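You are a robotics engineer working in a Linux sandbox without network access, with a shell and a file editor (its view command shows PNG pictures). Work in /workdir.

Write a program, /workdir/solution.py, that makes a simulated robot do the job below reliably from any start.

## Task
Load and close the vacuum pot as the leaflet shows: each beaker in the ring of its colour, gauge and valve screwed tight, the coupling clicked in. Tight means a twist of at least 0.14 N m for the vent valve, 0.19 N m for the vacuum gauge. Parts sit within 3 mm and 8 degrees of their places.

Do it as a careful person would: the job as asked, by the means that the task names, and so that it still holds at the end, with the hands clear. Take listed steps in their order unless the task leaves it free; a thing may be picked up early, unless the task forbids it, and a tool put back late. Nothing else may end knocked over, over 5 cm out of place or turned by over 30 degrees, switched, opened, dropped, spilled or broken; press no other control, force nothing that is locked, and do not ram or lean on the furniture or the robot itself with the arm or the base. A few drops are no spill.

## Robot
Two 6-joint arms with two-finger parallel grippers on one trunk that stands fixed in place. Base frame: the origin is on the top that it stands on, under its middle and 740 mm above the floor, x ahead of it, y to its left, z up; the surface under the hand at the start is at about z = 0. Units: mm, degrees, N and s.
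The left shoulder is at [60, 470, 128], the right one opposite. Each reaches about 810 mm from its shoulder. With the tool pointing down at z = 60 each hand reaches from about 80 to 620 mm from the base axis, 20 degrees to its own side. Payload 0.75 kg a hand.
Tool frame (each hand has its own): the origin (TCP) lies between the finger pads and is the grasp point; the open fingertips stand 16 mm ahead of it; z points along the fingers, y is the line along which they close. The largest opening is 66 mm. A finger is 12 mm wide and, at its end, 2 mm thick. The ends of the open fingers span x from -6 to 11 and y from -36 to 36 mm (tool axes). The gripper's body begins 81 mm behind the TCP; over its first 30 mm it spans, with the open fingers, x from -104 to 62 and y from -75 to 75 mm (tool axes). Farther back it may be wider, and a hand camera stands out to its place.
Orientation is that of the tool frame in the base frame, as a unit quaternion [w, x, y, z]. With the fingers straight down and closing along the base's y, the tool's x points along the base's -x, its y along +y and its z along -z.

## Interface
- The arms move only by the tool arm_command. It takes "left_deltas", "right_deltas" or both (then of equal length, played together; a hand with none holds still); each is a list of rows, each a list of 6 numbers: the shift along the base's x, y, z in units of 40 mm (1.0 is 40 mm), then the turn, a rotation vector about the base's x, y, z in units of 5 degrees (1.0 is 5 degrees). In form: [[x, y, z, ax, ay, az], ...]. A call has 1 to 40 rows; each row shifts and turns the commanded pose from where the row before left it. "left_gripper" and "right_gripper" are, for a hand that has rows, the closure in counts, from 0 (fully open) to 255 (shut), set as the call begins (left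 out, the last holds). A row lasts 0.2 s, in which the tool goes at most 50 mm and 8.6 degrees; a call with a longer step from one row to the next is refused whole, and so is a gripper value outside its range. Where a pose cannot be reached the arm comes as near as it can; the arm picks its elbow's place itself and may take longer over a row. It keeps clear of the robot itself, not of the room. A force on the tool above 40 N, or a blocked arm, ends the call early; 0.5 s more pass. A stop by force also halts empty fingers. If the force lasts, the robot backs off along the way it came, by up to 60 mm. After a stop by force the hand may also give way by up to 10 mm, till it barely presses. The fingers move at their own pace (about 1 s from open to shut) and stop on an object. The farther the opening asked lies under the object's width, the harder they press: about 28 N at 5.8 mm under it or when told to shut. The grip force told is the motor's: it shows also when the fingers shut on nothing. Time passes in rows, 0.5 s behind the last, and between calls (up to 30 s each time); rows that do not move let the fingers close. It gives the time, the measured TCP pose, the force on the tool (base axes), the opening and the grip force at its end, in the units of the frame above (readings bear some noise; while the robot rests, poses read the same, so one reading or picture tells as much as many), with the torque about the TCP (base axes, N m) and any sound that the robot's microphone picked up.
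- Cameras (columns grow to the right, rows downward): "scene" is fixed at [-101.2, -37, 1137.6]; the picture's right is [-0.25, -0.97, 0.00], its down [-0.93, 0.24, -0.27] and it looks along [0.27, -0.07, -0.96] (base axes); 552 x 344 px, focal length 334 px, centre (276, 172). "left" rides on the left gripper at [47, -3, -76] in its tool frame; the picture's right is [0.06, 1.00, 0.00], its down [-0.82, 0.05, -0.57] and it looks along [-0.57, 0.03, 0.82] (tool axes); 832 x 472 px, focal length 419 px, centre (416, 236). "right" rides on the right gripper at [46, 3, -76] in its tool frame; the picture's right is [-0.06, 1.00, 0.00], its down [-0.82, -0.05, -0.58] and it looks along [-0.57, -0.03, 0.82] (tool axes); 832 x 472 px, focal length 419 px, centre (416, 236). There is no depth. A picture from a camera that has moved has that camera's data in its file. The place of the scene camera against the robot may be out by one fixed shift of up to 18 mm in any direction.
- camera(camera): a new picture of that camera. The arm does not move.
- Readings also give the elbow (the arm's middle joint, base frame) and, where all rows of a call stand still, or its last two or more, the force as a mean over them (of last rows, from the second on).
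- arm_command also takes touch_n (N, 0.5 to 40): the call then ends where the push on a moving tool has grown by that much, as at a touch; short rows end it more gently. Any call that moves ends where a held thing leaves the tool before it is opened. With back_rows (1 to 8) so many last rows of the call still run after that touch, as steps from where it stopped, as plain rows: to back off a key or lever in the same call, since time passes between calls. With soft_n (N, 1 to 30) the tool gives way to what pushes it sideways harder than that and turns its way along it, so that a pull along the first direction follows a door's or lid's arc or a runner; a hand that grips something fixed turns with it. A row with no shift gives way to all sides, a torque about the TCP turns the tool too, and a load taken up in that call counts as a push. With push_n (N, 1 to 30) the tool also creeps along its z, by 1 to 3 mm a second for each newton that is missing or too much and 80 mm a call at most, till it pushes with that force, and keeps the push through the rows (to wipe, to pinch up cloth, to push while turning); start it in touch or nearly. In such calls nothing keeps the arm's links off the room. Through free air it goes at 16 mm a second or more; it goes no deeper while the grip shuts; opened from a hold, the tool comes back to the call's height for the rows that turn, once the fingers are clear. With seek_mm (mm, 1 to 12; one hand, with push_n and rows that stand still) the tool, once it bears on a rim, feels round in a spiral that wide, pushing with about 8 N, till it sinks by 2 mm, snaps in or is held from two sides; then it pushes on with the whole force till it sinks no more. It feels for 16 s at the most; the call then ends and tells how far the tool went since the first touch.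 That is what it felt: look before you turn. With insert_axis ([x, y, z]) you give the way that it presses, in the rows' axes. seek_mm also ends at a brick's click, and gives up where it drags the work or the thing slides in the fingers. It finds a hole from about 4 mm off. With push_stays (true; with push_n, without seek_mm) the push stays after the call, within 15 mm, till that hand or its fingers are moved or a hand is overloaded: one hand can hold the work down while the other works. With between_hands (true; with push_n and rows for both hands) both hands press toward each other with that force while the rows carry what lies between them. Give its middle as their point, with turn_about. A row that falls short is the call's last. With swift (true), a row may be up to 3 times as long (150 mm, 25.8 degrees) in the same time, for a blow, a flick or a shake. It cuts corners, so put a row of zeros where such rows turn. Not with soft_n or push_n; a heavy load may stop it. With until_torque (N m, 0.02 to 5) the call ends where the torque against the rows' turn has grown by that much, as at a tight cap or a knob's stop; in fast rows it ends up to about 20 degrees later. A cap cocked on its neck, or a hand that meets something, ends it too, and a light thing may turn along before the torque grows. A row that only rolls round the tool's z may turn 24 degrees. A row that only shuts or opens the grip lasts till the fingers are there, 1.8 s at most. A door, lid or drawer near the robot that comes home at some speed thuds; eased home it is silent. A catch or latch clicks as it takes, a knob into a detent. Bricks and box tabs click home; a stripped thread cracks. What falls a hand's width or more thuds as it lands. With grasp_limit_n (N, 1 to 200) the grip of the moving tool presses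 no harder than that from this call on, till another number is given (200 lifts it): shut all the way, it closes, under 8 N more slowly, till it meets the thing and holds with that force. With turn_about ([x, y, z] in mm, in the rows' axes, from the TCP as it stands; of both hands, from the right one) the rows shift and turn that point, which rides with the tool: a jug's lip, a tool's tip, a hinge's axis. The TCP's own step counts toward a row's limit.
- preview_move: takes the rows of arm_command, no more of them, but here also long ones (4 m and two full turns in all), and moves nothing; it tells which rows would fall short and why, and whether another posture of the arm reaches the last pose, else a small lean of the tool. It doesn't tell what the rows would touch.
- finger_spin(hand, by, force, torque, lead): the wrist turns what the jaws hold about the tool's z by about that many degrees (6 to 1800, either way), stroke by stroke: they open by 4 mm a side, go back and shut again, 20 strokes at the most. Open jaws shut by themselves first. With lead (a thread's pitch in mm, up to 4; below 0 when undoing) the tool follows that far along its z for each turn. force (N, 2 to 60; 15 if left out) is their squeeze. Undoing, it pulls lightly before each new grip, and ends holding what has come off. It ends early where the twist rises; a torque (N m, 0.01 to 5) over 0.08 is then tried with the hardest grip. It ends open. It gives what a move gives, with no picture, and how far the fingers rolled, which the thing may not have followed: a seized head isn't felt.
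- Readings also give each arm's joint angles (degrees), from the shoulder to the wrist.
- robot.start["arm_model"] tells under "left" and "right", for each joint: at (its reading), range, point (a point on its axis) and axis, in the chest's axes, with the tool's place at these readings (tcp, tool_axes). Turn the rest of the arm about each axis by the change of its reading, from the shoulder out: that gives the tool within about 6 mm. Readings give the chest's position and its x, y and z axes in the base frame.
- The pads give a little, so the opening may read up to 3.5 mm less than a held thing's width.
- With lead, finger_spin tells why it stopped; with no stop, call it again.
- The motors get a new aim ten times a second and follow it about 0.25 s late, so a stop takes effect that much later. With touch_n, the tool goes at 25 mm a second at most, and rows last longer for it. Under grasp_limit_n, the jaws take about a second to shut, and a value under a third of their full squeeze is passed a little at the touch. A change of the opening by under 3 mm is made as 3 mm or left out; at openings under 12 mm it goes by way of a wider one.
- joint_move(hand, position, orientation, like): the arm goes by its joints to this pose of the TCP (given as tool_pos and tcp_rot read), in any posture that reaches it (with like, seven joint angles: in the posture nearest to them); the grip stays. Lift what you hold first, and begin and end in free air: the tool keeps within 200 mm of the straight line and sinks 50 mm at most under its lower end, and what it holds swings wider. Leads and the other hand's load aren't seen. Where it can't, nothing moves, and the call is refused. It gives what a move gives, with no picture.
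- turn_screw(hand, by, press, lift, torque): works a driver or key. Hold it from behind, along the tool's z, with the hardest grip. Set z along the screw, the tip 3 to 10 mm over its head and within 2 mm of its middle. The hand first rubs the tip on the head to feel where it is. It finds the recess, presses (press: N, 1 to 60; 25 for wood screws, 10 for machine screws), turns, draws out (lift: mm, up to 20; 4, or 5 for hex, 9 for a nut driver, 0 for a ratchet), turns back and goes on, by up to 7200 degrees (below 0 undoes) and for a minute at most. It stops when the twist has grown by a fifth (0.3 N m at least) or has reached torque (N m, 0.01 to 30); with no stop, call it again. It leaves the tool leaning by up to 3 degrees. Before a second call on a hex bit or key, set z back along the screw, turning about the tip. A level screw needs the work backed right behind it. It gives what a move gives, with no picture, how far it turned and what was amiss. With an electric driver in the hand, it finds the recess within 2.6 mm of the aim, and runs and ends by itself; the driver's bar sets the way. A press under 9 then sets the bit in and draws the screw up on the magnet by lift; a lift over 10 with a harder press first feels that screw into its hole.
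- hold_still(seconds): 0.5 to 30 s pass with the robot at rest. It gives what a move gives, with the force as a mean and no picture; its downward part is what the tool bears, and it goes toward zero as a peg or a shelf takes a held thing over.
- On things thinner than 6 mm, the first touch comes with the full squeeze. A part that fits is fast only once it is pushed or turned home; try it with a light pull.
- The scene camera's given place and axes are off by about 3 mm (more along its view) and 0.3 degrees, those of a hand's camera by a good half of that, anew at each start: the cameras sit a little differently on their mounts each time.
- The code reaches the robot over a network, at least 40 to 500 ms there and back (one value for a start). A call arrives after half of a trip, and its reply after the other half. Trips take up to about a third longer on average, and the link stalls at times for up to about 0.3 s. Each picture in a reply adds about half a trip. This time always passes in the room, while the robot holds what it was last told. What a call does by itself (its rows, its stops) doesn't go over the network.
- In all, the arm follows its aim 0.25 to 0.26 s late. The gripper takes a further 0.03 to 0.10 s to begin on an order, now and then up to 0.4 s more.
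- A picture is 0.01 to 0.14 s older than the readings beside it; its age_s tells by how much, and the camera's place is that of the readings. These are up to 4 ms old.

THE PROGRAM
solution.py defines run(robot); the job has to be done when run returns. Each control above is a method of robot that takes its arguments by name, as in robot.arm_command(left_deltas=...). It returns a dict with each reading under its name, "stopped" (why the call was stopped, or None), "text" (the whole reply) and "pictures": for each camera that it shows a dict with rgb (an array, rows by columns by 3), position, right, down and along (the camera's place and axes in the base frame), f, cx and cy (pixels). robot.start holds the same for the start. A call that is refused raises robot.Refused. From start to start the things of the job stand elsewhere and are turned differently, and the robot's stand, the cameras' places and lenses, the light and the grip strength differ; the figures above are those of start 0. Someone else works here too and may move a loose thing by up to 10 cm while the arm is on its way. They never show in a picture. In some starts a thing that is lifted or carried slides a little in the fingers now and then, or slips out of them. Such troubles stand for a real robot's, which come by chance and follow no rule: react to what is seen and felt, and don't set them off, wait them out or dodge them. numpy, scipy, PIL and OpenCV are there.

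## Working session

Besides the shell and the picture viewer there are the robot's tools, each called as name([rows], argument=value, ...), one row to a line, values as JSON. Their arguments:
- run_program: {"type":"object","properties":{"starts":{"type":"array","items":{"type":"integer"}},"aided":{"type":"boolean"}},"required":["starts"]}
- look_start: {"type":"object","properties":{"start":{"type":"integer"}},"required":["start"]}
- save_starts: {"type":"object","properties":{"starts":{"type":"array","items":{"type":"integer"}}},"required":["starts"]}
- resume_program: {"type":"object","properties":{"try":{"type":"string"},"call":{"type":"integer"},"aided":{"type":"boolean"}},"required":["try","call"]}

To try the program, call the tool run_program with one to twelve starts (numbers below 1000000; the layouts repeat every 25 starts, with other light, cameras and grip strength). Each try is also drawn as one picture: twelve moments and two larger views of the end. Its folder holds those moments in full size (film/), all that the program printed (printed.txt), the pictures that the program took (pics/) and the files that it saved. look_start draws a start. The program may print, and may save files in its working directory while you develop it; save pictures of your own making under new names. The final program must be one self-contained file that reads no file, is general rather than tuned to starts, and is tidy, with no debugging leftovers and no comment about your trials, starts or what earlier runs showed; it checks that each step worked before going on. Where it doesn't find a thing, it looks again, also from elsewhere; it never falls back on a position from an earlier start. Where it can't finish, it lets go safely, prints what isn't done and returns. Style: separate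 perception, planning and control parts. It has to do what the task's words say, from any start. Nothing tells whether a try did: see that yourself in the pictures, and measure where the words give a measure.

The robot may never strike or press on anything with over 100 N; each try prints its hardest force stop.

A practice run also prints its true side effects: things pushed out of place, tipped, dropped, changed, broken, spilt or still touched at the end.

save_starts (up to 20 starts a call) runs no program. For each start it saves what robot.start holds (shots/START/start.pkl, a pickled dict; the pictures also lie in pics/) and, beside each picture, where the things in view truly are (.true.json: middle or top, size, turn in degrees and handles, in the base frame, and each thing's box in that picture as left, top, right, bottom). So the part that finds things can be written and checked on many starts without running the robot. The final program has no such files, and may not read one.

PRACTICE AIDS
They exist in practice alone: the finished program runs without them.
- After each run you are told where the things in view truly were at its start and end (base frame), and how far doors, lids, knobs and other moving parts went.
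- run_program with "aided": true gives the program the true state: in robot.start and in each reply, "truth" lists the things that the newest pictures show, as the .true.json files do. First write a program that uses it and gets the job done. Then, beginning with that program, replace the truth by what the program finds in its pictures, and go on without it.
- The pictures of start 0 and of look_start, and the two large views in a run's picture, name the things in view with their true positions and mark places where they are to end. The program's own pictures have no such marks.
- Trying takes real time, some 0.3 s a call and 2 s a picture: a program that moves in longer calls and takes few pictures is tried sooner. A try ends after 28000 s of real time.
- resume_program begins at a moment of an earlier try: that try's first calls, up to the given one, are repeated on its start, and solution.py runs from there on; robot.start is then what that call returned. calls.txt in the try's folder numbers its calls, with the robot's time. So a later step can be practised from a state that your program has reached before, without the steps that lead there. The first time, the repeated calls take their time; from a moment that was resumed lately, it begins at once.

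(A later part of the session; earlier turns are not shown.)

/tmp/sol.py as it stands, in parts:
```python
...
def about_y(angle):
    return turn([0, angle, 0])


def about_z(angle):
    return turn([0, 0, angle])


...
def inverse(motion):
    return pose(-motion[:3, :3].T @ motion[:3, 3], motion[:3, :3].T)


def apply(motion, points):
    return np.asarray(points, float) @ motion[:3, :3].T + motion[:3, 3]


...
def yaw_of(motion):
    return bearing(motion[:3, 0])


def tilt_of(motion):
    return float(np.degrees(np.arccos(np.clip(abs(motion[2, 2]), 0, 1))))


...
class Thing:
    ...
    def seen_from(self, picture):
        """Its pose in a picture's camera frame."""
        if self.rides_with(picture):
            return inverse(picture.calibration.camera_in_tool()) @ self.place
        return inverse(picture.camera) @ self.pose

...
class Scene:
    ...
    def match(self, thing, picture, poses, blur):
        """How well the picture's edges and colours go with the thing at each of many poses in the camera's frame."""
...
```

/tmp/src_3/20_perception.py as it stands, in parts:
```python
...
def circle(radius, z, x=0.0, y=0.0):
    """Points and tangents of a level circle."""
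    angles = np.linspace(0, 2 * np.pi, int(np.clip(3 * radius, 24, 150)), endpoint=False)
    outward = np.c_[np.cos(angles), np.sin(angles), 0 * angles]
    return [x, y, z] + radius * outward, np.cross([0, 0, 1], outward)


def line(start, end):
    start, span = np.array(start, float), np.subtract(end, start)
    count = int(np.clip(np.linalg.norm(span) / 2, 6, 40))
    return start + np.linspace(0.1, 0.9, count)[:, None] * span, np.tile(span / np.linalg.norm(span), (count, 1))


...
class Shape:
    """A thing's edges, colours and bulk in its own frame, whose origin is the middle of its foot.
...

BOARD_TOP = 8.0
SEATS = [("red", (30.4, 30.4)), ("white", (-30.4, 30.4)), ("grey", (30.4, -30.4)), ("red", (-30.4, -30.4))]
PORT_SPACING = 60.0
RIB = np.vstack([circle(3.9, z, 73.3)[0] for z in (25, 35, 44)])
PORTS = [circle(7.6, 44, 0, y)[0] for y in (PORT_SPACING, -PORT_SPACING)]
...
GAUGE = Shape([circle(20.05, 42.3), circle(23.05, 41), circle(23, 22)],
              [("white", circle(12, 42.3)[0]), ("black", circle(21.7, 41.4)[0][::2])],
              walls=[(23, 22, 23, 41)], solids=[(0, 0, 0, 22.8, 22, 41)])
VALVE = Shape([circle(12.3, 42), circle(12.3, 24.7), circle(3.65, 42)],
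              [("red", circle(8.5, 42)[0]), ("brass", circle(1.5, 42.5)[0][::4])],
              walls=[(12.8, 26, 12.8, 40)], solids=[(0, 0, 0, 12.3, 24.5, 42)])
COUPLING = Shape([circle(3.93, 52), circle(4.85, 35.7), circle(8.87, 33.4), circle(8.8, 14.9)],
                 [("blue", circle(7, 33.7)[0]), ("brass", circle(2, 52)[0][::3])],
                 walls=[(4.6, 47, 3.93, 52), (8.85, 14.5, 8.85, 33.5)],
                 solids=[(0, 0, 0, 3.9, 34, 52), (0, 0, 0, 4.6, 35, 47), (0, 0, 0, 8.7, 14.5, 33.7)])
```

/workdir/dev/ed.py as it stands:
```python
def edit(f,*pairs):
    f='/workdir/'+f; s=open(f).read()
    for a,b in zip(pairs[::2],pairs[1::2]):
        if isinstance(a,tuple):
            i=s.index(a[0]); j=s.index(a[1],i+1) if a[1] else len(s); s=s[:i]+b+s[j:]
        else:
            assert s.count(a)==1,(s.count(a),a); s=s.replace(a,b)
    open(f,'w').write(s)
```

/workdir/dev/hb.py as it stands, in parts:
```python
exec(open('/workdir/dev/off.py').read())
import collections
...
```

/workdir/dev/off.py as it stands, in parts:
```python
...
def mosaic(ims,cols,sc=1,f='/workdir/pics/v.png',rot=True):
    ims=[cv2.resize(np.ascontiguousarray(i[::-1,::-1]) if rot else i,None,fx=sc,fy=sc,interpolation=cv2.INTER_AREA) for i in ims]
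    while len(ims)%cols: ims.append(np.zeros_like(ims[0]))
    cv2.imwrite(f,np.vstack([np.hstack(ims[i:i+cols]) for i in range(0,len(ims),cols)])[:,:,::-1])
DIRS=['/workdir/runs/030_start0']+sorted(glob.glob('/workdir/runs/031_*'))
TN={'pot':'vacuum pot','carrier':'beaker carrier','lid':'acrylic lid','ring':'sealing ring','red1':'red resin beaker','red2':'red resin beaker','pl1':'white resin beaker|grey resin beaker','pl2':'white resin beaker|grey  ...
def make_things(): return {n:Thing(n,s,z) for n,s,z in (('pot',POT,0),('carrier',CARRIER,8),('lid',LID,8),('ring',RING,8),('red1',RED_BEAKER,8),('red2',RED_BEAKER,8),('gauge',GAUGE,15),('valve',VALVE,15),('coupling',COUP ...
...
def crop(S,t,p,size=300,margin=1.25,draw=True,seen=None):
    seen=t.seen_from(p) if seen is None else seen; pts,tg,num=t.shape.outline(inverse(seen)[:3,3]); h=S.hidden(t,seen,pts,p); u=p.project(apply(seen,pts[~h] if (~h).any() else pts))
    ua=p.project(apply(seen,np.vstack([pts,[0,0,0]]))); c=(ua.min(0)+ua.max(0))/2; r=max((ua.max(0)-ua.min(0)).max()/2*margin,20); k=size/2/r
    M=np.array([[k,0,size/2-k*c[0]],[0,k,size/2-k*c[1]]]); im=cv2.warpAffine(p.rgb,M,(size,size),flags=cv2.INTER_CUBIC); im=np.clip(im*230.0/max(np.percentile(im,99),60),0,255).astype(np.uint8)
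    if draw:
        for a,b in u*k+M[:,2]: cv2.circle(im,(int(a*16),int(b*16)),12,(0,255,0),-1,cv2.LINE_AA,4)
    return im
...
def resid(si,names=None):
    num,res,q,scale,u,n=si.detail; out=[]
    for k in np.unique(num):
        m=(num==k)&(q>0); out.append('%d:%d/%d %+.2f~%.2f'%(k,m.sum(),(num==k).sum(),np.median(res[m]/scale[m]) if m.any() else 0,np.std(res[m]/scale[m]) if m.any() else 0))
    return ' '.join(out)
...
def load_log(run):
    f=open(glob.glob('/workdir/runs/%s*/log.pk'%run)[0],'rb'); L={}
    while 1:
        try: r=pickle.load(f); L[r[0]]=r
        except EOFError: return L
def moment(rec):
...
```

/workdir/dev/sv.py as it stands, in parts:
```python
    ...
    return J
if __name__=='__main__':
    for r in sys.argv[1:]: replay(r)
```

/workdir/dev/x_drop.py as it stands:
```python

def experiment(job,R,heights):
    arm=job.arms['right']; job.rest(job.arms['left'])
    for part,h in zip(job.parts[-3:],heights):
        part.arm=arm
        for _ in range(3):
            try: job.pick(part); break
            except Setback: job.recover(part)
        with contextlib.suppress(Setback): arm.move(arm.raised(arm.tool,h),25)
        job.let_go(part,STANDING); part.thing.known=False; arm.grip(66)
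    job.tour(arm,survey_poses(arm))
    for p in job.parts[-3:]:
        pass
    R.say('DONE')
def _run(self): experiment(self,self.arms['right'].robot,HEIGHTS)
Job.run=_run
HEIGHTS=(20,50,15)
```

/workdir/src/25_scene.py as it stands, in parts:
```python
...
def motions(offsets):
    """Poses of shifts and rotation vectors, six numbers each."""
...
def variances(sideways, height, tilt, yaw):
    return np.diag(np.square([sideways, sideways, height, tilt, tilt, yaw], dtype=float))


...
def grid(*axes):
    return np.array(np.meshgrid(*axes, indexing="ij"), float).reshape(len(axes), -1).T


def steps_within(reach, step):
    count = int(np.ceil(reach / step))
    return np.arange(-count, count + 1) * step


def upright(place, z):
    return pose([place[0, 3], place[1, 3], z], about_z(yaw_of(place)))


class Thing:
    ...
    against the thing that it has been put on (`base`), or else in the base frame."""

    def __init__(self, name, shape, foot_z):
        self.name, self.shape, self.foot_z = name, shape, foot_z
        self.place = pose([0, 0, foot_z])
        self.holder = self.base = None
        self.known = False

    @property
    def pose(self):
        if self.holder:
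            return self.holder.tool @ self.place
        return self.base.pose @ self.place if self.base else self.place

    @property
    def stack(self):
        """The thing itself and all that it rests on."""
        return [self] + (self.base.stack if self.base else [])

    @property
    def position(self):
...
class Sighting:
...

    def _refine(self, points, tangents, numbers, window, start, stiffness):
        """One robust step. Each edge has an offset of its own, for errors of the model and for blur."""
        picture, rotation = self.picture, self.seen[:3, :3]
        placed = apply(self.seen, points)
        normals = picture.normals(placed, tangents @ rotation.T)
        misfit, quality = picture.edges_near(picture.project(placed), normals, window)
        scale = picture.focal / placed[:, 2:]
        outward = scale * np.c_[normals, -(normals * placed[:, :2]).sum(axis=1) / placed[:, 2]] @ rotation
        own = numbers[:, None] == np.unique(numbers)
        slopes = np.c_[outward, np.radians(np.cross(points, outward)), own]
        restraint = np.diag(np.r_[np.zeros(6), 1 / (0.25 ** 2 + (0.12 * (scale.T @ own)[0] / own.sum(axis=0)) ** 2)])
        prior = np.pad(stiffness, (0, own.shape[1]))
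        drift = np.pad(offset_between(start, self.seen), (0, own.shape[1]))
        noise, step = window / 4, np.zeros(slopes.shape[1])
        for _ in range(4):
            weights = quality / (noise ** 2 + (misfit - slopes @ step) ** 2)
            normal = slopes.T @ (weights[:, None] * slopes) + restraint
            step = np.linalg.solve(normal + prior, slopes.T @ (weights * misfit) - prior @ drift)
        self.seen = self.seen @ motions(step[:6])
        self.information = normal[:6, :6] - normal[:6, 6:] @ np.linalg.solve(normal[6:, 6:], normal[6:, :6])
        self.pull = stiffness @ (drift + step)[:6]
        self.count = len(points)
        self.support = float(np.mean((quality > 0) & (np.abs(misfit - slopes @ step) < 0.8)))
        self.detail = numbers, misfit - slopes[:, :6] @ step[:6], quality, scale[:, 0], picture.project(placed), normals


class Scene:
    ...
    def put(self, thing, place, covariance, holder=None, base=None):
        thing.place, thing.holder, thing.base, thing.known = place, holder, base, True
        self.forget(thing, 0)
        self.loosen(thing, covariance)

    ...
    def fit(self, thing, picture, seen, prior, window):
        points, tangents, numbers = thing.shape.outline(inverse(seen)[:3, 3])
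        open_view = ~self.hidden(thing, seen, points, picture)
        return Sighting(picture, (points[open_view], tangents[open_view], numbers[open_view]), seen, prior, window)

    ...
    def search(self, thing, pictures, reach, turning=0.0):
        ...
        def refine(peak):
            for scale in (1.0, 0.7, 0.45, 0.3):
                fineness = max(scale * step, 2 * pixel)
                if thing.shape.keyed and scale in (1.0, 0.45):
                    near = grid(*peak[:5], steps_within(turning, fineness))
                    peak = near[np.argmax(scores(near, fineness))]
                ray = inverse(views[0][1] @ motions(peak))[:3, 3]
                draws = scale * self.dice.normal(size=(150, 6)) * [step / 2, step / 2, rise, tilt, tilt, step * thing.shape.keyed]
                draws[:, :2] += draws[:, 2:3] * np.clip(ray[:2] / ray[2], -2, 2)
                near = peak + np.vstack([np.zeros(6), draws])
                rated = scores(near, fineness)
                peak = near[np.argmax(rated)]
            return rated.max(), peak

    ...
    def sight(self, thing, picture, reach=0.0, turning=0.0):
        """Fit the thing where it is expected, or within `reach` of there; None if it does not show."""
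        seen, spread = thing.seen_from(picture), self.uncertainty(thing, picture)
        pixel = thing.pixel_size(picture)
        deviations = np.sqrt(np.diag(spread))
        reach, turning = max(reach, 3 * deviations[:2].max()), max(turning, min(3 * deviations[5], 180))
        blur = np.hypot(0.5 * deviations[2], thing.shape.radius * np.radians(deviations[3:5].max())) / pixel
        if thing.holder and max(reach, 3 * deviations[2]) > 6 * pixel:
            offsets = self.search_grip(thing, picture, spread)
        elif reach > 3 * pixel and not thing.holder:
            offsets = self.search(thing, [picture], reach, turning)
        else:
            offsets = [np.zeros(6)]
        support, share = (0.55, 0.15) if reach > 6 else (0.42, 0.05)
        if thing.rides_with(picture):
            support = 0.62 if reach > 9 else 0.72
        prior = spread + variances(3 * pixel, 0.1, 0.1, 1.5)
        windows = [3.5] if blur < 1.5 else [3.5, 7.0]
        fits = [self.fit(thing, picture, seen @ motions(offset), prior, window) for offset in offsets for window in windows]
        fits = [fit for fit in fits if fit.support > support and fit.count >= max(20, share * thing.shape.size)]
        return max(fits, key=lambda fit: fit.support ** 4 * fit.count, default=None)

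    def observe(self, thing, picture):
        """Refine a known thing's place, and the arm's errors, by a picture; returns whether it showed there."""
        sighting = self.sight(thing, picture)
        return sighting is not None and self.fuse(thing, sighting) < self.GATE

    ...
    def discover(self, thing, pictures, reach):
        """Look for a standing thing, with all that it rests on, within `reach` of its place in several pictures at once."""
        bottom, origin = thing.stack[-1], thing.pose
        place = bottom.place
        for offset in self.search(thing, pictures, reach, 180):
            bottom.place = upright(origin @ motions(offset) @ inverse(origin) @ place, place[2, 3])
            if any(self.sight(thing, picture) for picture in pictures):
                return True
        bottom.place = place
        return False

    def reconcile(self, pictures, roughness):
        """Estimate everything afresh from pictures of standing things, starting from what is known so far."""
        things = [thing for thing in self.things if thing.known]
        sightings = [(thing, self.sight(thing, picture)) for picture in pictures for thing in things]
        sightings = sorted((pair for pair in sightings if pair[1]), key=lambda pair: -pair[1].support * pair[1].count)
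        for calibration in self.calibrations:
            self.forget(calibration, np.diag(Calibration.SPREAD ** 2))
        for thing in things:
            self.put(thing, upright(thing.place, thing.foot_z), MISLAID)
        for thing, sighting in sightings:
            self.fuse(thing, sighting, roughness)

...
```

View /workdir/pics/v.png

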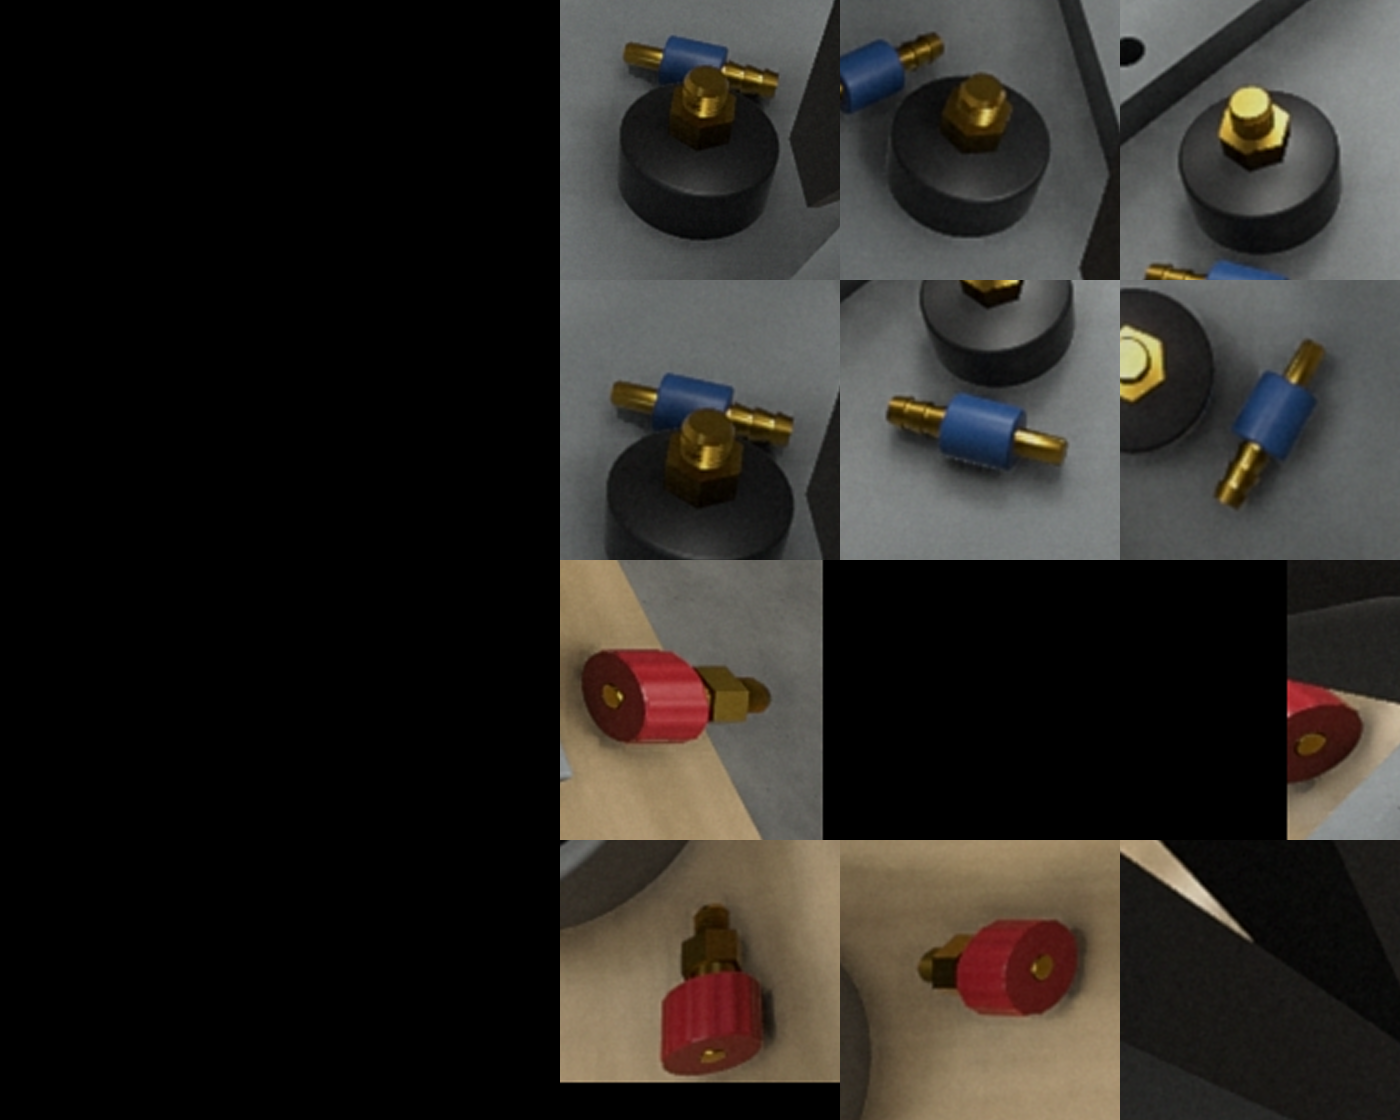

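```bash
cd /workdir
cat > /tmp/e.py <<'E'
exec(open('/workdir/dev/ed.py').read())
edit('src/20_perception.py','''

BOARD_TOP = 8.0
''','''

class Toppled(Shape):
    """A fitting that has tipped over by `tilt` towards x. It is made of round sections (radius, foot z, top z).

    Its frame is level and lies in the middle of the widest section; `rests` tells how high that is at each tilt.
    """

    def __init__(self, tilt, colour, sections):
        radius, foot, top = max(sections)
        self.tilt, self.rests = tilt, {0: (foot + top) / 2, 90: radius, 180: (top - foot) / 2}
        self.tipping = pose([0, 0, 0], about_y(tilt)) @ pose([0, 0, -self.rests[0]])
        self.upright = Shape([circle(size, z) for size, *ends in sections for z in ends],
                             walls=[(size, low, size, high) for size, low, high in sections],
                             solids=[(0, 0, 0, *section) for section in sections])
        body = circle(0.6 * radius, self.rests[180] if tilt == 180 else 0)[0] * [0.5 if tilt == 90 else 1, 1, 1]
        stems = np.vstack([line((0, 0, low), (0, 0, high))[0] for size, low, high in sections if size < radius])
        super().__init__([self._tipped(*edge) for edge in self.upright.edges],
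                         [(colour, body), ("brass", apply(self.tipping, stems))])
        self.keyed = tilt == 90

    def _tipped(self, points, tangents, *numbers):
        return apply(self.tipping, points), tangents @ self.tipping[:3, :3].T, *numbers

    def outline(self, eye):
        return self._tipped(*self.upright.outline(apply(inverse(self.tipping), eye)))

    def hides(self, points, eye):
        return self.upright.hides(apply(inverse(self.tipping), points), apply(inverse(self.tipping), eye))


BOARD_TOP = 8.0
''')
open('/workdir/src/20_perception.py','a').write('''TOPPLED = {GAUGE: [Toppled(tilt, "black", [(6.4, 0, 10), (9.3, 10, 22), (23.0, 22, 41.5)]) for tilt in (90, 180)],
           VALVE: [Toppled(tilt, "red", [(4.8, 0, 10), (7.5, 10, 20), (12.5, 24.5, 42)]) for tilt in (90, 180)],
           COUPLING: [Toppled(90, "blue", [(4.0, 0, 14.5), (8.85, 14.5, 33.7), (4.3, 33.7, 52)])]}
''')
edit('src/25_scene.py','''    def reconcile(self''','''    def evidence(self, thing, pictures):
        """How much of the pictures speaks for the thing being where it is thought to be."""
        return sum(sighting.merit for sighting in (self.sight(thing, picture) for picture in pictures) if sighting)

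    def reconcile(self''','key=lambda fit: fit.support ** 4 * fit.count','key=lambda fit: fit.merit',
'''    def _refine(self, points''','''    @property
    def merit(self):
        return self.support ** 4 * self.count

    def _refine(self, points''')
E
python /tmp/e.py; cat > dev/fb.py <<'E'
exec(open('/workdir/dev/off.py').read())
def load(run,ks=None):
    L=load_log(run); ks=ks or sorted(L)[-8:]; S,T,_=moment(L[ks[0]]); pics=[]
    for k in ks:
        s2,_,p=moment(L[k]); p.calibration=S.arms[p.calibration.side].calibration; pics.append(p)
    return S,T,pics
if __name__=='__main__':
  ims=[]
  for run in sys.argv[1:]:
    S,T,pics=load(run+'_')
    for nm,up in (('gauge',GAUGE),('valve',VALVE),('coupling',COUPLING)):
        t=T[nm]; tr=[x for x in S.truth if x['name']==TN[nm]]; print(run,nm,[(x['centre'],x['tilt'],x['yaw']) for x in tr]); opts=[]
        for sh in [up]+TOPPLED[up]:
            t.shape=sh; t0=time.time(); sp=variances(2,4,0.05,2) if sh is up else np.diag(np.square([2,2,4,.5,8 if sh.keyed else .5,4]))
            S.put(t,pose([150,-250,t.foot_z if sh is up else 4+sh.rests[sh.tilt]]),sp)
            if S.discover(t,pics,230):
                pl=t.place
                for a in (0,180)[:1+sh.keyed]:
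                    t.place=pl@pose([0,0,0],about_z(a)); e=S.evidence(t,pics); opts.append((e,sh,t.place,sp)); print('    ',getattr(sh,'tilt',0),t.position,'%.0f'%yaw_of(t.pose),'ev %.0f'%e,'%.0fs'%(time.time()-t0))
        t.known=False
        if opts:
            e,t.shape,pl,sp=max(opts,key=lambda o:o[0]); S.put(t,pl,sp); ok=[S.observe(t,p) for p in pics]; print('   ->',t.position,'%.0f %.0f'%(yaw_of(t.pose),tilt_of(t.pose)),np.array(ok,int))
            if t.shape is not up:
                r=[crop(S,t,p,280,1.4) for p,o in zip(pics,ok) if o][:5]; ims+=r+[np.zeros((280,280,3),np.uint8)]*(5-len(r))
                for p in pics[:4]:
                    si=S.sight(t,p)
                    if si: print('      %.2f'%si.support,resid(si))
  mosaic(ims,5)
E
export OMP_NUM_THREADS=1; python dev/fb.py 052 053 054
```

```text
052 gauge [([95.0, -266.0, 29.0], 180, -87.0)]
     90 [ 118.15 -275.95   27.  ] -13 ev 45 2s
     90 [ 118.15 -275.95   27.  ] 167 ev 0 2s
     180 [  99.06 -269.25   13.75] 0 ev 520 1s
   -> [  97.51 -272.86   12.4 ] -0 0 [1 0 0 0 0 0 0 0]
      0.68 0:20/24 -0.03~0.51 1:9/14 -1.10~0.37 2:20/20 -0.12~0.41 3:7/15 -0.30~0.95 4:64/64 +0.03~0.40 5:35/35 +0.13~0.31 6:6/6 +0.27~0.10 7:5/6 -0.57~0.61 8:6/6 -0.09~0.11 9:5/6 -0.67~0.20 10:9/9 +0.38~0.54 11:9/9 +0.14~0.23
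      0.71 0:19/24 -0.03~0.39 1:5/13 -0.04~0.54 2:15/20 -0.27~0.63 3:10/15 +0.09~0.38 4:57/63 +0.07~0.39 5:35/35 +0.19~0.11 6:6/6 +0.20~0.14 7:5/6 -0.16~0.17 8:6/6 +0.21~0.07 9:4/6 -0.31~0.12 10:9/9 -0.04~0.18 11:9/9 +0.13~0.16
      0.78 0:19/24 -0.01~0.59 1:13/13 -0.24~0.61 2:22/23 -0.06~0.39 3:12/15 -0.76~0.49 4:69/69 -0.31~0.42 5:32/32 +0.28~0.45 6:6/6 +0.06~0.04 7:6/6 -0.01~0.06 8:6/6 +0.72~0.20 9:3/6 +0.40~0.04 10:9/9 -0.34~0.05 11:9/9 +0.19~0.18
      0.92 0:24/24 +0.03~0.32 1:13/13 -0.53~0.30 2:27/27 +0.11~0.41 3:10/13 -0.80~0.50 4:69/69 +0.24~0.14 5:24/24 -0.32~0.33 6:6/6 +0.03~0.05 7:6/6 -0.19~0.02 8:6/6 -0.31~0.15 9:6/6 -0.30~0.09 10:9/9 -0.10~0.06 11:9/9 +0.37~0.01
052 valve [([35.0, -191.0, 36.0], 0, -93.0)]
     0 [  39.74 -193.39   15.  ] -0 ev 201 1s
     90 [  35.57 -195.28   16.5 ] -161 ev 12 2s
     90 [  35.57 -195.28   16.5 ] 19 ev 37 2s
   -> [  39.54 -193.5    14.99] 0 0 [1 1 1 0 0 0 1 1]
052 coupling [([120.0, -299.0, 17.0], 90, -63.0)]
     90 [ 126.72 -304.3    12.85] 118 ev 46 1s
     90 [ 126.72 -304.3    12.85] -62 ev 28 2s
   -> [ 126.72 -304.3    12.85] 118 0 [0 0 0 0 0 0 0 0]
      0.55 0:0/19 +0.00~0.00 1:22/24 +0.07~0.09 2:24/26 +0.13~0.20 3:14/17 -0.26~0.25 4:9/9 -0.18~0.14 6:0/7 +0.00~0.00 7:0/7 +0.00~0.00 8:9/9 -0.04~0.64 9:3/9 +1.38~0.38 10:2/8 -0.17~0.21 11:0/4 +0.00~0.00
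      0.62 0:0/15 +0.00~0.00 1:9/9 +0.16~0.08 2:17/17 +0.27~0.26 3:25/26 -0.17~0.13 4:22/24 -0.09~0.13 6:0/7 +0.00~0.00 7:0/7 +0.00~0.00 8:0/9 +0.00~0.00 9:9/9 -0.01~0.43 10:0/5 +0.00~0.00
053 gauge [([35.0, -267.0, 36.0], 0, -93.0)]
     0 [  39.4  -269.47   15.  ] -0 ev 465 1s
     90 [  63.74 -224.02   27.  ] 179 ev 24 4s
     90 [  63.74 -224.02   27.  ] -1 ev 19 5s
     180 [  43.07 -276.81   13.75] -0 ev 19 2s
   -> [  39.28 -269.68   15.18] 0 0 [1 1 1 1 0 0 1 1]
053 valve [([-48.0, -166.0, 13.0], 90, -92.0)]
     90 [ -29.96 -169.24   16.5 ] -1 ev 130 1s
     90 [ -29.96 -169.24   16.5 ] 179 ev 9 1s
   -> [ -29.94 -169.27   13.45] -3 1 [1 0 0 0 0 0 1 1]
      0.86 0:14/14 +0.43~0.27 2:10/13 -0.43~0.44 3:5/5 +0.21~0.18 4:19/20 +0.35~0.28 5:36/37 +0.45~0.28 8:4/4 -0.26~0.05 9:4/4 -0.09~0.02 10:8/8 -0.13~0.12 11:8/8 +0.51~0.22
053 coupling [([137.0, -280.0, -731.0], 90, -80.0)]
     90 [ -32.44 -169.23   12.85] -4 ev 24 1s
     90 [ -32.44 -169.23   12.85] 176 ev 48 1s
   -> [ -28.93 -169.45   12.9 ] 180 2 [0 0 1 0 0 0 0 0]
      1.00 0:24/24 -0.01~0.04
054 gauge [([35.0, -266.0, 36.0], 0, -93.0)]
     0 [  38.8  -268.65   15.  ] -0 ev 448 1s
     180 [  36.81 -275.24   13.75] -0 ev 17 4s
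   -> [  38.7  -268.62   15.31] 0 0 [1 1 1 1 0 0 1 1]
054 valve [([33.0, -82.0, 11.0], 71, -47.0)]
     90 [ 35.33 -91.51  16.5 ] 174 ev 0 1s
     90 [ 35.33 -91.51  16.5 ] -6 ev 11 1s
   -> [ 35.33 -91.51  16.5 ] -6 0 [0 0 0 0 0 0 0 0]
054 coupling [([-294.0, -454.0, -731.0], 90, -32.0)]
     90 [  43.36 -182.72   12.85] 2 ev 15 1s
     90 [  43.36 -182.72   12.85] -178 ev 28 1s
   -> [  43.37 -186.39   10.29] -179 8 [0 0 0 1 0 0 0 0]
      0.68 0:18/21 -0.03~1.03 1:24/24 -0.00~0.04 2:26/26 -0.00~0.04 6:0/7 +0.00~0.00 7:0/7 +0.00~0.00
```

```bash
cd /workdir && cat > /tmp/e.py <<'E'
exec(open('/workdir/dev/ed.py').read())
edit('src/20_perception.py',('class Toppled(Shape)','    def _tipped'),'''class Toppled(Shape):
    """A fitting that has tipped over by `tilt` towards x. It is made of round sections (radius, foot z, top z).

    Its frame is level and lies in the middle of the widest section.
    """

    def __init__(self, tilt, colour, sections):
        radius, foot, top = max(sections)
        self.tilt = tilt
        self.tipping = pose([0, 0, 0], about_y(tilt)) @ pose([0, 0, -(foot + top) / 2])
        self.upright = Shape([circle(size, z) for size, *ends in sections for z in ends],
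                             walls=[(size, low, size, high) for size, low, high in sections],
                             solids=[(0, 0, 0, *section) for section in sections])
        body = circle(0.7 * radius, (top - foot) / 2) if tilt == 180 else circle(5, radius / 2)
        stems = np.vstack([line((0, 0, low), (0, 0, high))[0] for size, low, high in sections if size < radius])
        super().__init__([self._tipped(*edge) for edge in self.upright.edges],
                         [(colour, body[0]), ("brass", apply(self.tipping, stems))])
        self.keyed = tilt < 180

    def rest(self, turned=0.0):
        """How high its frame stands over the ground, if it is turned by so much towards upright."""
        return -min((points @ about_y(turned))[:, 2].min() for points, _ in self.edges)

''',('TOPPLED = {',''),'''TOPPLED = {GAUGE: [Toppled(tilt, "black", [(6.4, 0, 10), (9.3, 10, 22), (23.0, 22, 41.5)]) for tilt in (54, 90, 180)],
           VALVE: [Toppled(tilt, "red", [(4.8, 0, 10), (7.5, 10, 20), (12.5, 24.5, 42)]) for tilt in (71, 90, 180)],
           COUPLING: [Toppled(90, "blue", [(4.0, 0, 14.5), (8.85, 14.5, 33.7), (4.3, 33.7, 52)])]}
''')
edit('dev/fb.py',"for sh in [up]+TOPPLED[up]:","for sh,z in [(up,t.foot_z),(up,8)]+[(s,g+s.rest()) for s in TOPPLED[up] for g in (0,8)]:",
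"variances(2,4,0.05,2) if sh is up else np.diag(np.square([2,2,4,.5,8 if sh.keyed else .5,4]))","variances(2,1,0.05,2) if sh is up else variances(2,1,1.5,3)","t.foot_z if sh is up else 4+sh.rests[sh.tilt]","z",
"print('    ',getattr","e>25 and print('    ',getattr")
E
python /tmp/e.py; export OMP_NUM_THREADS=1; python dev/fb.py 052 053 054 | cut -c1-260
```

```text
052 gauge [([95.0, -266.0, 29.0], 180, -87.0)]
     180 [  99.27 -269.26    9.75] -0 ev 509 1s
     180 [  98.88 -269.14   17.75] 0 ev 466 1s
   -> [  97.14 -273.76   10.79] -0 1 [1 0 0 0 0 0 0 0]
      0.69 0:19/24 +0.00~0.56 1:9/14 -1.05~0.37 2:20/20 -0.07~0.39 3:8/15 +0.37~0.95 4:63/63 +0.13~0.37 5:35/35 +0.20~0.29 6:6/6 +0.25~0.10 7:5/6 -0.55~0.60 8:6/6 -0.11~0.08 9:5/6 -0.64~0.22 10:9/9 +0.35~0.55 11:9/9 +0.22~0.24
      0.71 0:21/24 +0.13~0.39 1:5/13 +0.12~0.76 2:15/20 -0.29~0.66 3:10/15 +0.08~0.40 4:58/62 +0.14~0.39 5:34/34 +0.20~0.12 6:6/6 +0.13~0.13 7:5/6 -0.20~0.19 8:6/6 +0.14~0.06 9:4/6 -0.32~0.09 10:9/9 -0.09~0.18 11:9/9 +0.19~0.13
052 valve [([35.0, -191.0, 36.0], 0, -93.0)]
     0 [  39.24 -193.55   15.  ] -0 ev 197 1s
     0 [  39.06 -193.56    8.  ] -0 ev 157 1s
     90 [  29.43 -191.48   12.5 ] -13 ev 37 1s
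     90 [  35.68 -192.93   20.5 ] -12 ev 37 1s
   -> [  39.57 -193.48   14.97] 0 0 [1 1 1 0 0 0 1 1]
052 coupling [([120.0, -299.0, 17.0], 90, -63.0)]
053 gauge [([35.0, -267.0, 36.0], 0, -93.0)]
     0 [  39.33 -269.86   15.  ] 0 ev 457 1s
     0 [  38.98 -269.99    8.  ] 0 ev 432 1s
   -> [  39.28 -269.72   15.19] 0 0 [1 1 1 1 0 0 1 1]
053 valve [([-48.0, -166.0, 13.0], 90, -92.0)]
     71 [ -29.74 -169.47   15.36] -2 ev 29 1s
     90 [ -30.25 -169.36   12.5 ] -3 ev 132 1s
     90 [ -27.17 -169.9    20.5 ] -3 ev 158 0s
   -> [ -25.03 -167.97   19.18] -2 2 [1 0 0 0 0 0 0 0]
      0.72 0:14/14 +0.44~0.25 2:10/13 -0.48~0.40 3:5/5 +0.20~0.17 4:19/20 +0.45~0.28 5:33/37 +0.58~0.42 8:4/4 -0.20~0.15 9:2/4 -0.25~0.02 10:8/8 +0.07~0.13 11:8/8 +0.24~0.22
053 coupling [([137.0, -280.0, -731.0], 90, -80.0)]
     90 [ -33.51 -168.38    8.85] 176 ev 29 1s
   -> [ -29.4  -167.14    8.96] 178 1 [0 0 1 0 0 0 0 0]
      0.50 0:16/24 +0.10~0.46
      1.00 0:24/24 +0.00~0.10
054 gauge [([35.0, -266.0, 36.0], 0, -93.0)]
     0 [  38.78 -268.73   15.  ] 0 ev 435 1s
     0 [  38.26 -268.81    8.  ] -0 ev 462 1s
   -> [  35.65 -273.42    9.  ] 0 0 [1 0 0 0 0 0 0 0]
054 valve [([33.0, -82.0, 11.0], 71, -47.0)]
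     71 [ 38.13 -95.45  15.36] -95 ev 136 1s
     71 [ 39.35 -96.76  23.36] -96 ev 49 1s
   -> [ 37.76 -95.55  15.14] -95 0 [0 0 1 0 1 0 1 0]
      0.85 0:13/14 +0.37~0.11 2:10/13 -0.69~0.83 4:18/20 +0.31~0.25 5:37/37 +0.38~0.26 10:8/8 -0.33~0.14 11:8/8 -0.21~0.07
054 coupling [([-294.0, -454.0, -731.0], 90, -32.0)]
   -> [  43.94 -191.55   16.96] 179 5 [0 0 0 1 0 0 0 0]
      0.70 0:13/20 +0.06~0.69 1:24/24 +0.01~0.05 2:26/26 -0.01~0.05 6:0/7 +0.00~0.00 7:0/7 +0.00~0.00
```

```bash
cd /workdir && cat > /tmp/e.py <<'E'
exec(open('/workdir/dev/ed.py').read())
edit('src/25_scene.py','''                    near = grid(*peak[:5], steps_within(turning, fineness))
''','''                    shifts = steps_within(2 * step * (scale == 1.0 and thing.shape.radius < 50), step)
                    near = grid(peak[0] + shifts, peak[1] + shifts, *peak[2:5], steps_within(turning, fineness))
''','''            bottom.place = upright(origin @ motions(offset) @ inverse(origin) @ place, place[2, 3])
''','''            bottom.place = upright(origin @ motions(offset) @ inverse(origin) @ place, place[2, 3] + offset[2])
''')
edit('dev/fb.py',"[(up,t.foot_z),(up,8)]+[(s,g+s.rest()) for s in TOPPLED[up] for g in (0,8)]","[(up,t.foot_z)]+[(s,4+s.rest()) for s in TOPPLED[up]]",
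"variances(2,1,0.05,2) if sh is up else variances(2,1,1.5,3)","variances(2,4,0.05,2) if sh is up else variances(2,4,1.5,3)",
"S.put(t,pl,sp); ok","S.put(t,pl,variances(1,.5,.5,2)); ok")
E
python /tmp/e.py; export OMP_NUM_THREADS=1; python dev/fb.py 052 053 054 | cut -c1-260
```

```text
052 gauge [([95.0, -266.0, 29.0], 180, -87.0)]
     180 [  99.21 -268.92   17.57] -0 ev 505 1s
   -> [  99.09 -269.26   17.91] -1 0 [1 1 1 1 0 0 1 1]
      0.66 0:20/24 -0.67~0.80 1:8/14 -0.94~0.37 2:18/20 -0.20~0.33 3:7/15 -0.89~0.88 4:63/63 -0.46~0.45 5:35/35 -0.45~0.34 6:6/6 +0.30~0.14 7:5/6 -0.53~0.51 8:6/6 +0.17~0.09 9:5/6 -0.89~0.22 10:9/9 -0.32~0.51 11:9/9 -0.29~0.23
      0.66 0:17/24 -0.32~0.70 1:11/14 -0.86~0.49 2:18/20 -0.24~0.48 3:11/15 +0.00~0.52 4:58/61 -0.33~0.42 5:35/35 -0.29~0.12 6:6/6 +0.22~0.15 7:5/6 -0.37~0.19 8:6/6 +0.34~0.02 9:5/6 -0.55~0.07 10:9/9 +0.40~0.17 11:9/9 -0.38~0.14
      0.78 0:19/24 +0.04~0.67 1:12/13 -0.36~0.52 2:22/23 -0.23~0.37 3:11/15 -0.99~0.46 4:69/69 -0.54~0.45 5:31/32 -0.32~0.35 6:6/6 +0.04~0.04 7:6/6 -0.22~0.08 8:6/6 +0.73~0.25 9:3/6 +0.13~0.23 10:9/9 +0.19~0.02 11:9/9 -0.35~0.19
      0.91 0:24/24 -0.04~0.33 1:13/13 -0.58~0.30 2:27/27 -0.04~0.40 3:9/13 -0.69~0.39 4:69/69 -0.06~0.19 5:23/23 -0.55~0.34 6:6/6 +0.24~0.04 7:6/6 -0.07~0.09 8:6/6 +0.40~0.11 9:6/6 -0.17~0.11 10:9/9 +0.11~0.06 11:9/9 +0.23~0.07
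052 valve [([35.0, -191.0, 36.0], 0, -93.0)]
     0 [  39.4  -193.92   14.76] 0 ev 180 1s
     90 [  35.9  -194.83   29.16] -14 ev 37 2s
   -> [  39.47 -193.79   14.91] 0 0 [1 1 1 0 0 0 1 1]
052 coupling [([120.0, -299.0, 17.0], 90, -63.0)]
   -> [ 126.84 -304.     17.16] 117 0 [0 0 0 0 0 0 0 0]
053 gauge [([35.0, -267.0, 36.0], 0, -93.0)]
     0 [  39.4  -269.47   15.26] -0 ev 462 1s
   -> [  39.35 -269.58   15.17] 0 0 [1 1 1 1 0 0 1 1]
053 valve [([-48.0, -166.0, 13.0], 90, -92.0)]
     90 [ -29.82 -168.97   13.49] -3 ev 157 1s
   -> [ -30.18 -168.92   13.1 ] -3 1 [1 0 0 0 0 0 1 1]
      0.85 0:14/14 +0.49~0.29 2:11/13 -0.64~0.34 3:6/6 +0.24~0.22 4:19/20 +0.36~0.29 5:36/37 +0.38~0.27 8:4/4 -0.27~0.06 9:4/4 -0.09~0.03 10:8/8 -0.19~0.13 11:8/8 +0.51~0.22
053 coupling [([137.0, -280.0, -731.0], 90, -80.0)]
   -> [ -32.16 -167.68   15.12] -2 0 [0 0 1 0 0 0 0 0]
      1.00 5:24/24 +0.01~0.08
054 gauge [([35.0, -266.0, 36.0], 0, -93.0)]
     0 [  38.8  -268.65   14.97] -0 ev 450 1s
   -> [  38.8  -268.61   15.27] 0 0 [1 1 1 1 0 0 1 1]
054 valve [([33.0, -82.0, 11.0], 71, -47.0)]
     71 [ 37.56 -95.8   15.35] -97 ev 120 1s
   -> [ 37.43 -95.97  15.15] -95 0 [0 0 1 0 1 0 1 0]
      0.85 0:13/14 +0.43~0.13 2:10/13 -0.65~0.82 4:18/20 +0.31~0.26 5:37/37 +0.36~0.26 10:8/8 -0.33~0.14 11:8/8 -0.21~0.07
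054 coupling [([-294.0, -454.0, -731.0], 90, -32.0)]
   -> [  42.13 -182.73    2.57] -2 1 [0 0 0 1 0 0 0 0]
      0.53 3:16/18 +0.82~0.29 4:10/14 +0.27~0.17 5:16/24 +0.22~0.48 10:0/9 +0.00~0.00 11:0/9 +0.00~0.00
```

View /workdir/pics/v.png

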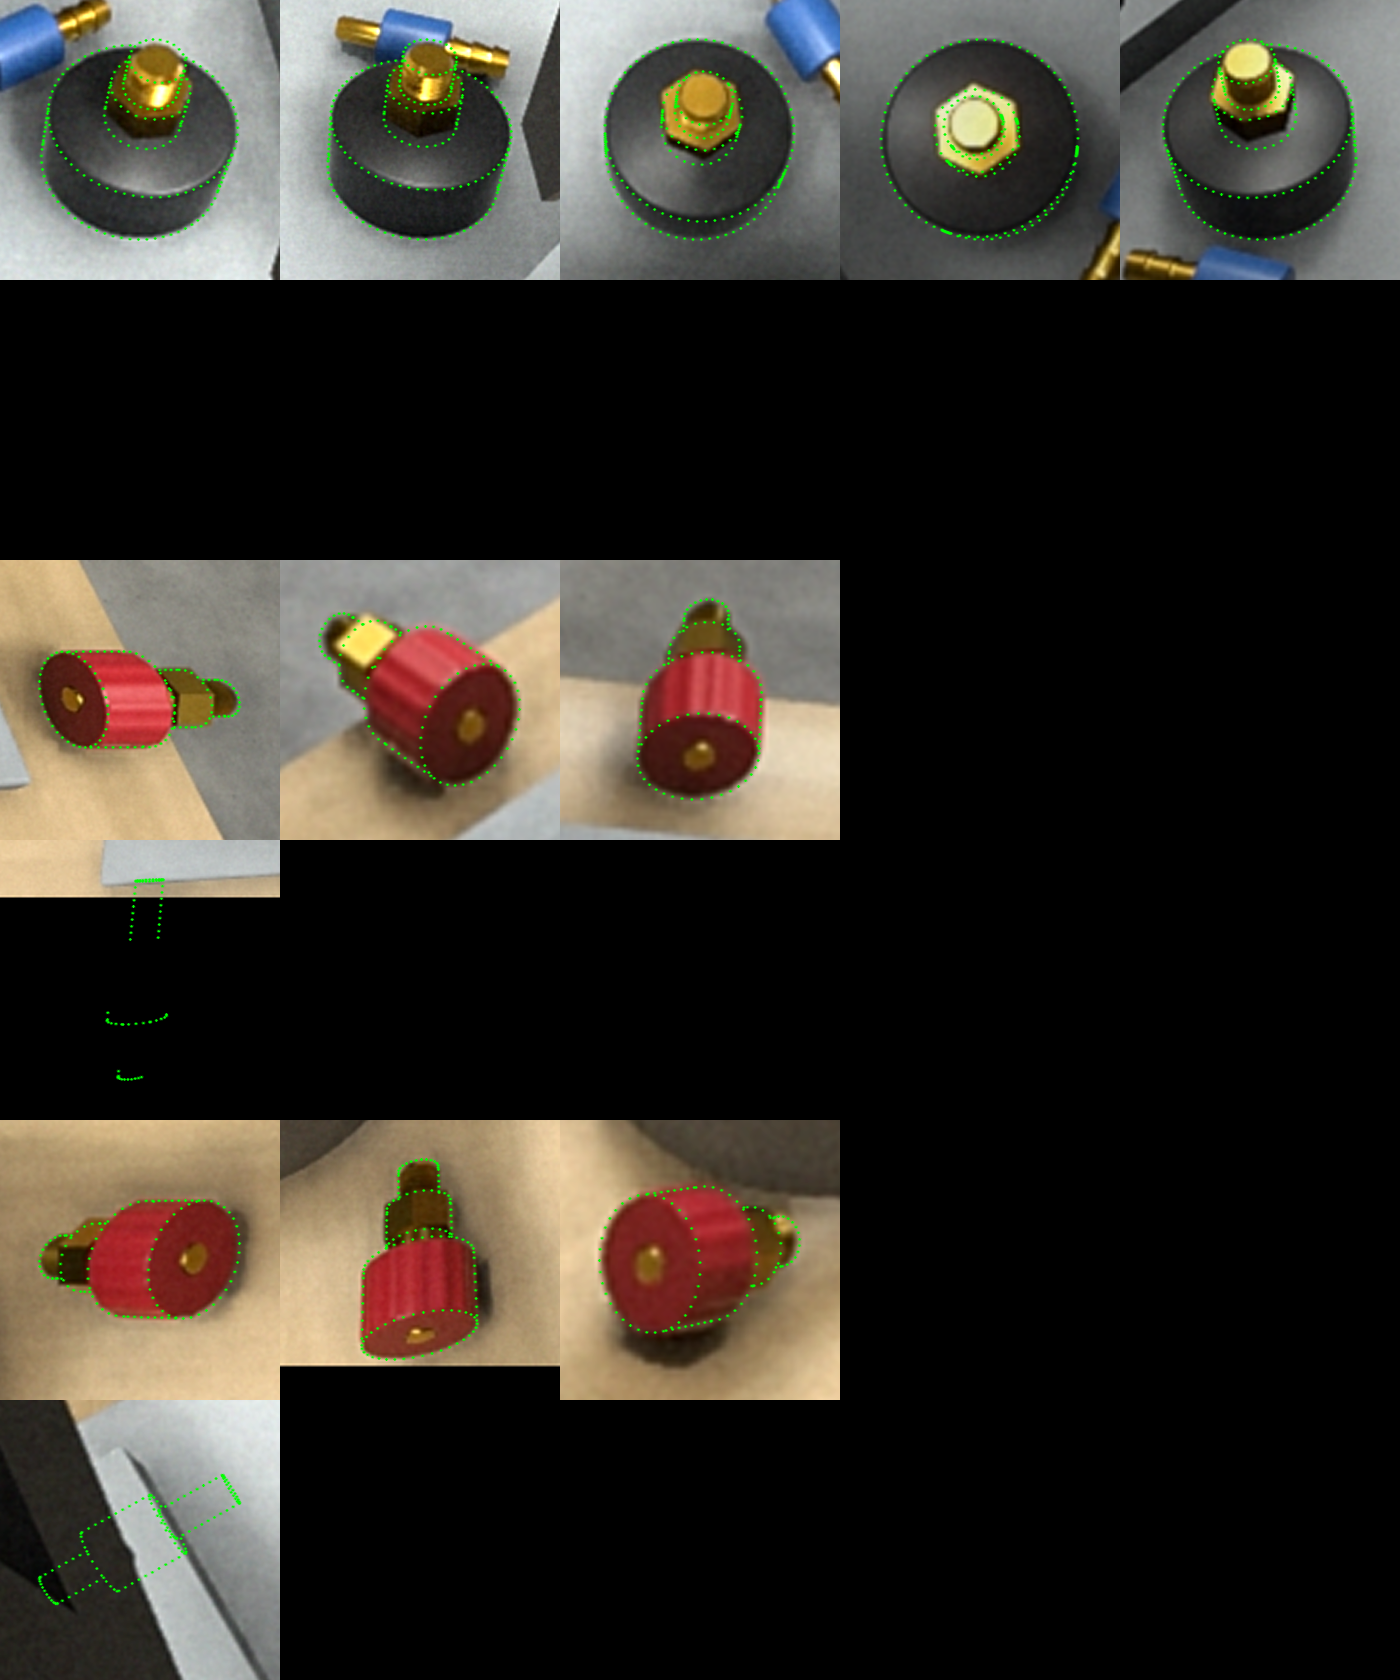

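```bash
cd /workdir && cat > /tmp/t.py <<'E'
__name__='x'
exec(open('/workdir/dev/fb.py').read())
S,T,pics=load('052_'); t=T['coupling']; t.shape=sh=TOPPLED[COUPLING][0]; S.put(t,pose([126.8,-304,17]),variances(1,1,1,3))
yaws=np.arange(-180,180,15); off=grid(0,0,0,0,0,yaws)
print(yaws)
pa=sh.patches
for name,p_ in (('edges',[]),('blue',pa[:1]),('brass',pa[1:])):
    sh.patches=p_
    for blur in (3,1.5):
        sc=sum(S.match(t,p,t.seen_from(p)@motions(off),blur) for p in pics)
        print(name,blur,(100*sc).astype(int))
sh.patches=pa
S.put(t,pose([124.5,-302,17],about_z(-150)),variances(1,1,1,3)); print([S.observe(t,p) for p in pics],t.position,yaw_of(t.pose))
for p in pics:
    si=S.sight(t,p)
    if si: print('      %.2f'%si.support,resid(si))
mosaic([crop(S,t,pics[i],280,1.4) for i in (0,1,2,3,6,7)],6)
E
python /tmp/t.py
```

```text
[-180 -165 -150 -135 -120 -105  -90  -75  -60  -45  -30  -15    0   15   30   45   60   75   90  105  120  135  150  165]
edges 3 [-33 -42 -31 -21 -15  -7  11  60  87  72  32 -15 -34 -38 -30 -11 -10   0  14  62  89  67  35 -16]
edges 1.5 [-26 -10  15   2 -11  -9   9  63  93  82  46 -15 -27 -11   5  17  -4   7  14  63 101  72  41 -15]
blue 3 [278 269 279 290 296 304 323 371 398 383 344 296 277 273 280 299 300 311 326 373 401 379 346 295]
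blue 1.5 [302 318 344 331 317 319 338 392 422 411 375 313 301 317 334 346 324 336 343 392 430 401 370 313]
brass 3 [ 12  98 133  47  -2  -6  12  69 107  94  55   6   7  77 131  61   2   1  15  72 116  95  63   6]
brass 1.5 [  9 138 219  70  -6  -9   9  71 115 105  67   5   7 102 203  87   0   7  14  71 129 101  67   6]
[np.True_, np.True_, np.True_, np.True_, False, False, np.True_, np.True_] [ 125.54 -301.69   17.03] -153.83563962093032
      0.65 0:15/24 -1.09~0.68 1:6/14 +1.54~1.00 2:17/22 -0.34~0.22 3:11/14 -0.11~0.17 5:13/14 -0.35~0.15 6:5/7 +0.44~0.07 7:7/7 -0.33~0.24 8:9/9 -0.06~0.18 9:9/9 -0.08~0.07 10:6/8 +0.36~0.44 11:7/8 -0.05~0.11
      0.56 0:10/14 +0.64~0.20 2:10/14 -0.04~0.18 3:10/22 +0.43~0.59 4:7/16 -0.56~0.74 5:15/24 +0.01~0.09 6:5/7 +0.27~0.29 7:6/7 -0.30~0.16 8:6/9 -0.30~0.50 9:9/9 +0.05~0.05 10:5/9 +0.12~0.32 11:9/9 -0.01~0.17
      0.66 0:11/14 +0.84~0.24 2:12/14 -0.01~0.29 3:15/22 +0.28~0.23 4:11/14 -0.63~0.70 5:14/24 +0.78~0.51 6:5/6 +0.44~0.20 7:5/6 -0.67~0.09 8:9/9 +0.12~0.07 9:9/9 +0.05~0.06 10:9/9 +0.08~0.16 11:9/9 -0.24~0.22
      0.64 0:8/15 +0.59~0.13 2:11/15 -0.17~0.36 3:13/22 +0.41~0.19 4:11/17 +0.08~0.32 5:8/24 -0.05~0.29 6:6/7 +0.53~0.36 7:6/7 -0.74~0.13 8:9/9 +0.29~0.08 9:9/9 -0.06~0.14 10:9/9 +0.23~0.20 11:8/9 -0.41~0.30
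      0.68 0:16/24 -0.59~0.21 1:7/14 -0.15~0.46 2:15/22 -0.20~0.43 3:13/14 +0.00~0.32 5:11/14 -0.28~0.20 6:6/7 +0.32~0.34 7:6/7 -0.01~0.06 8:9/9 -0.03~0.10 9:9/9 -0.39~0.51 10:7/8 +0.07~0.14 11:6/8 +0.16~0.53
      0.66 0:12/24 -0.74~0.55 1:6/15 -0.60~0.98 2:21/22 -0.37~0.20 3:13/15 -0.03~0.30 5:13/15 -0.56~0.12 6:5/7 +0.09~0.13 7:5/7 -0.92~0.08 8:9/9 +0.00~0.13 9:8/9 -0.30~0.12 10:6/7 -0.03~0.24 11:6/7 +0.02~0.38
```

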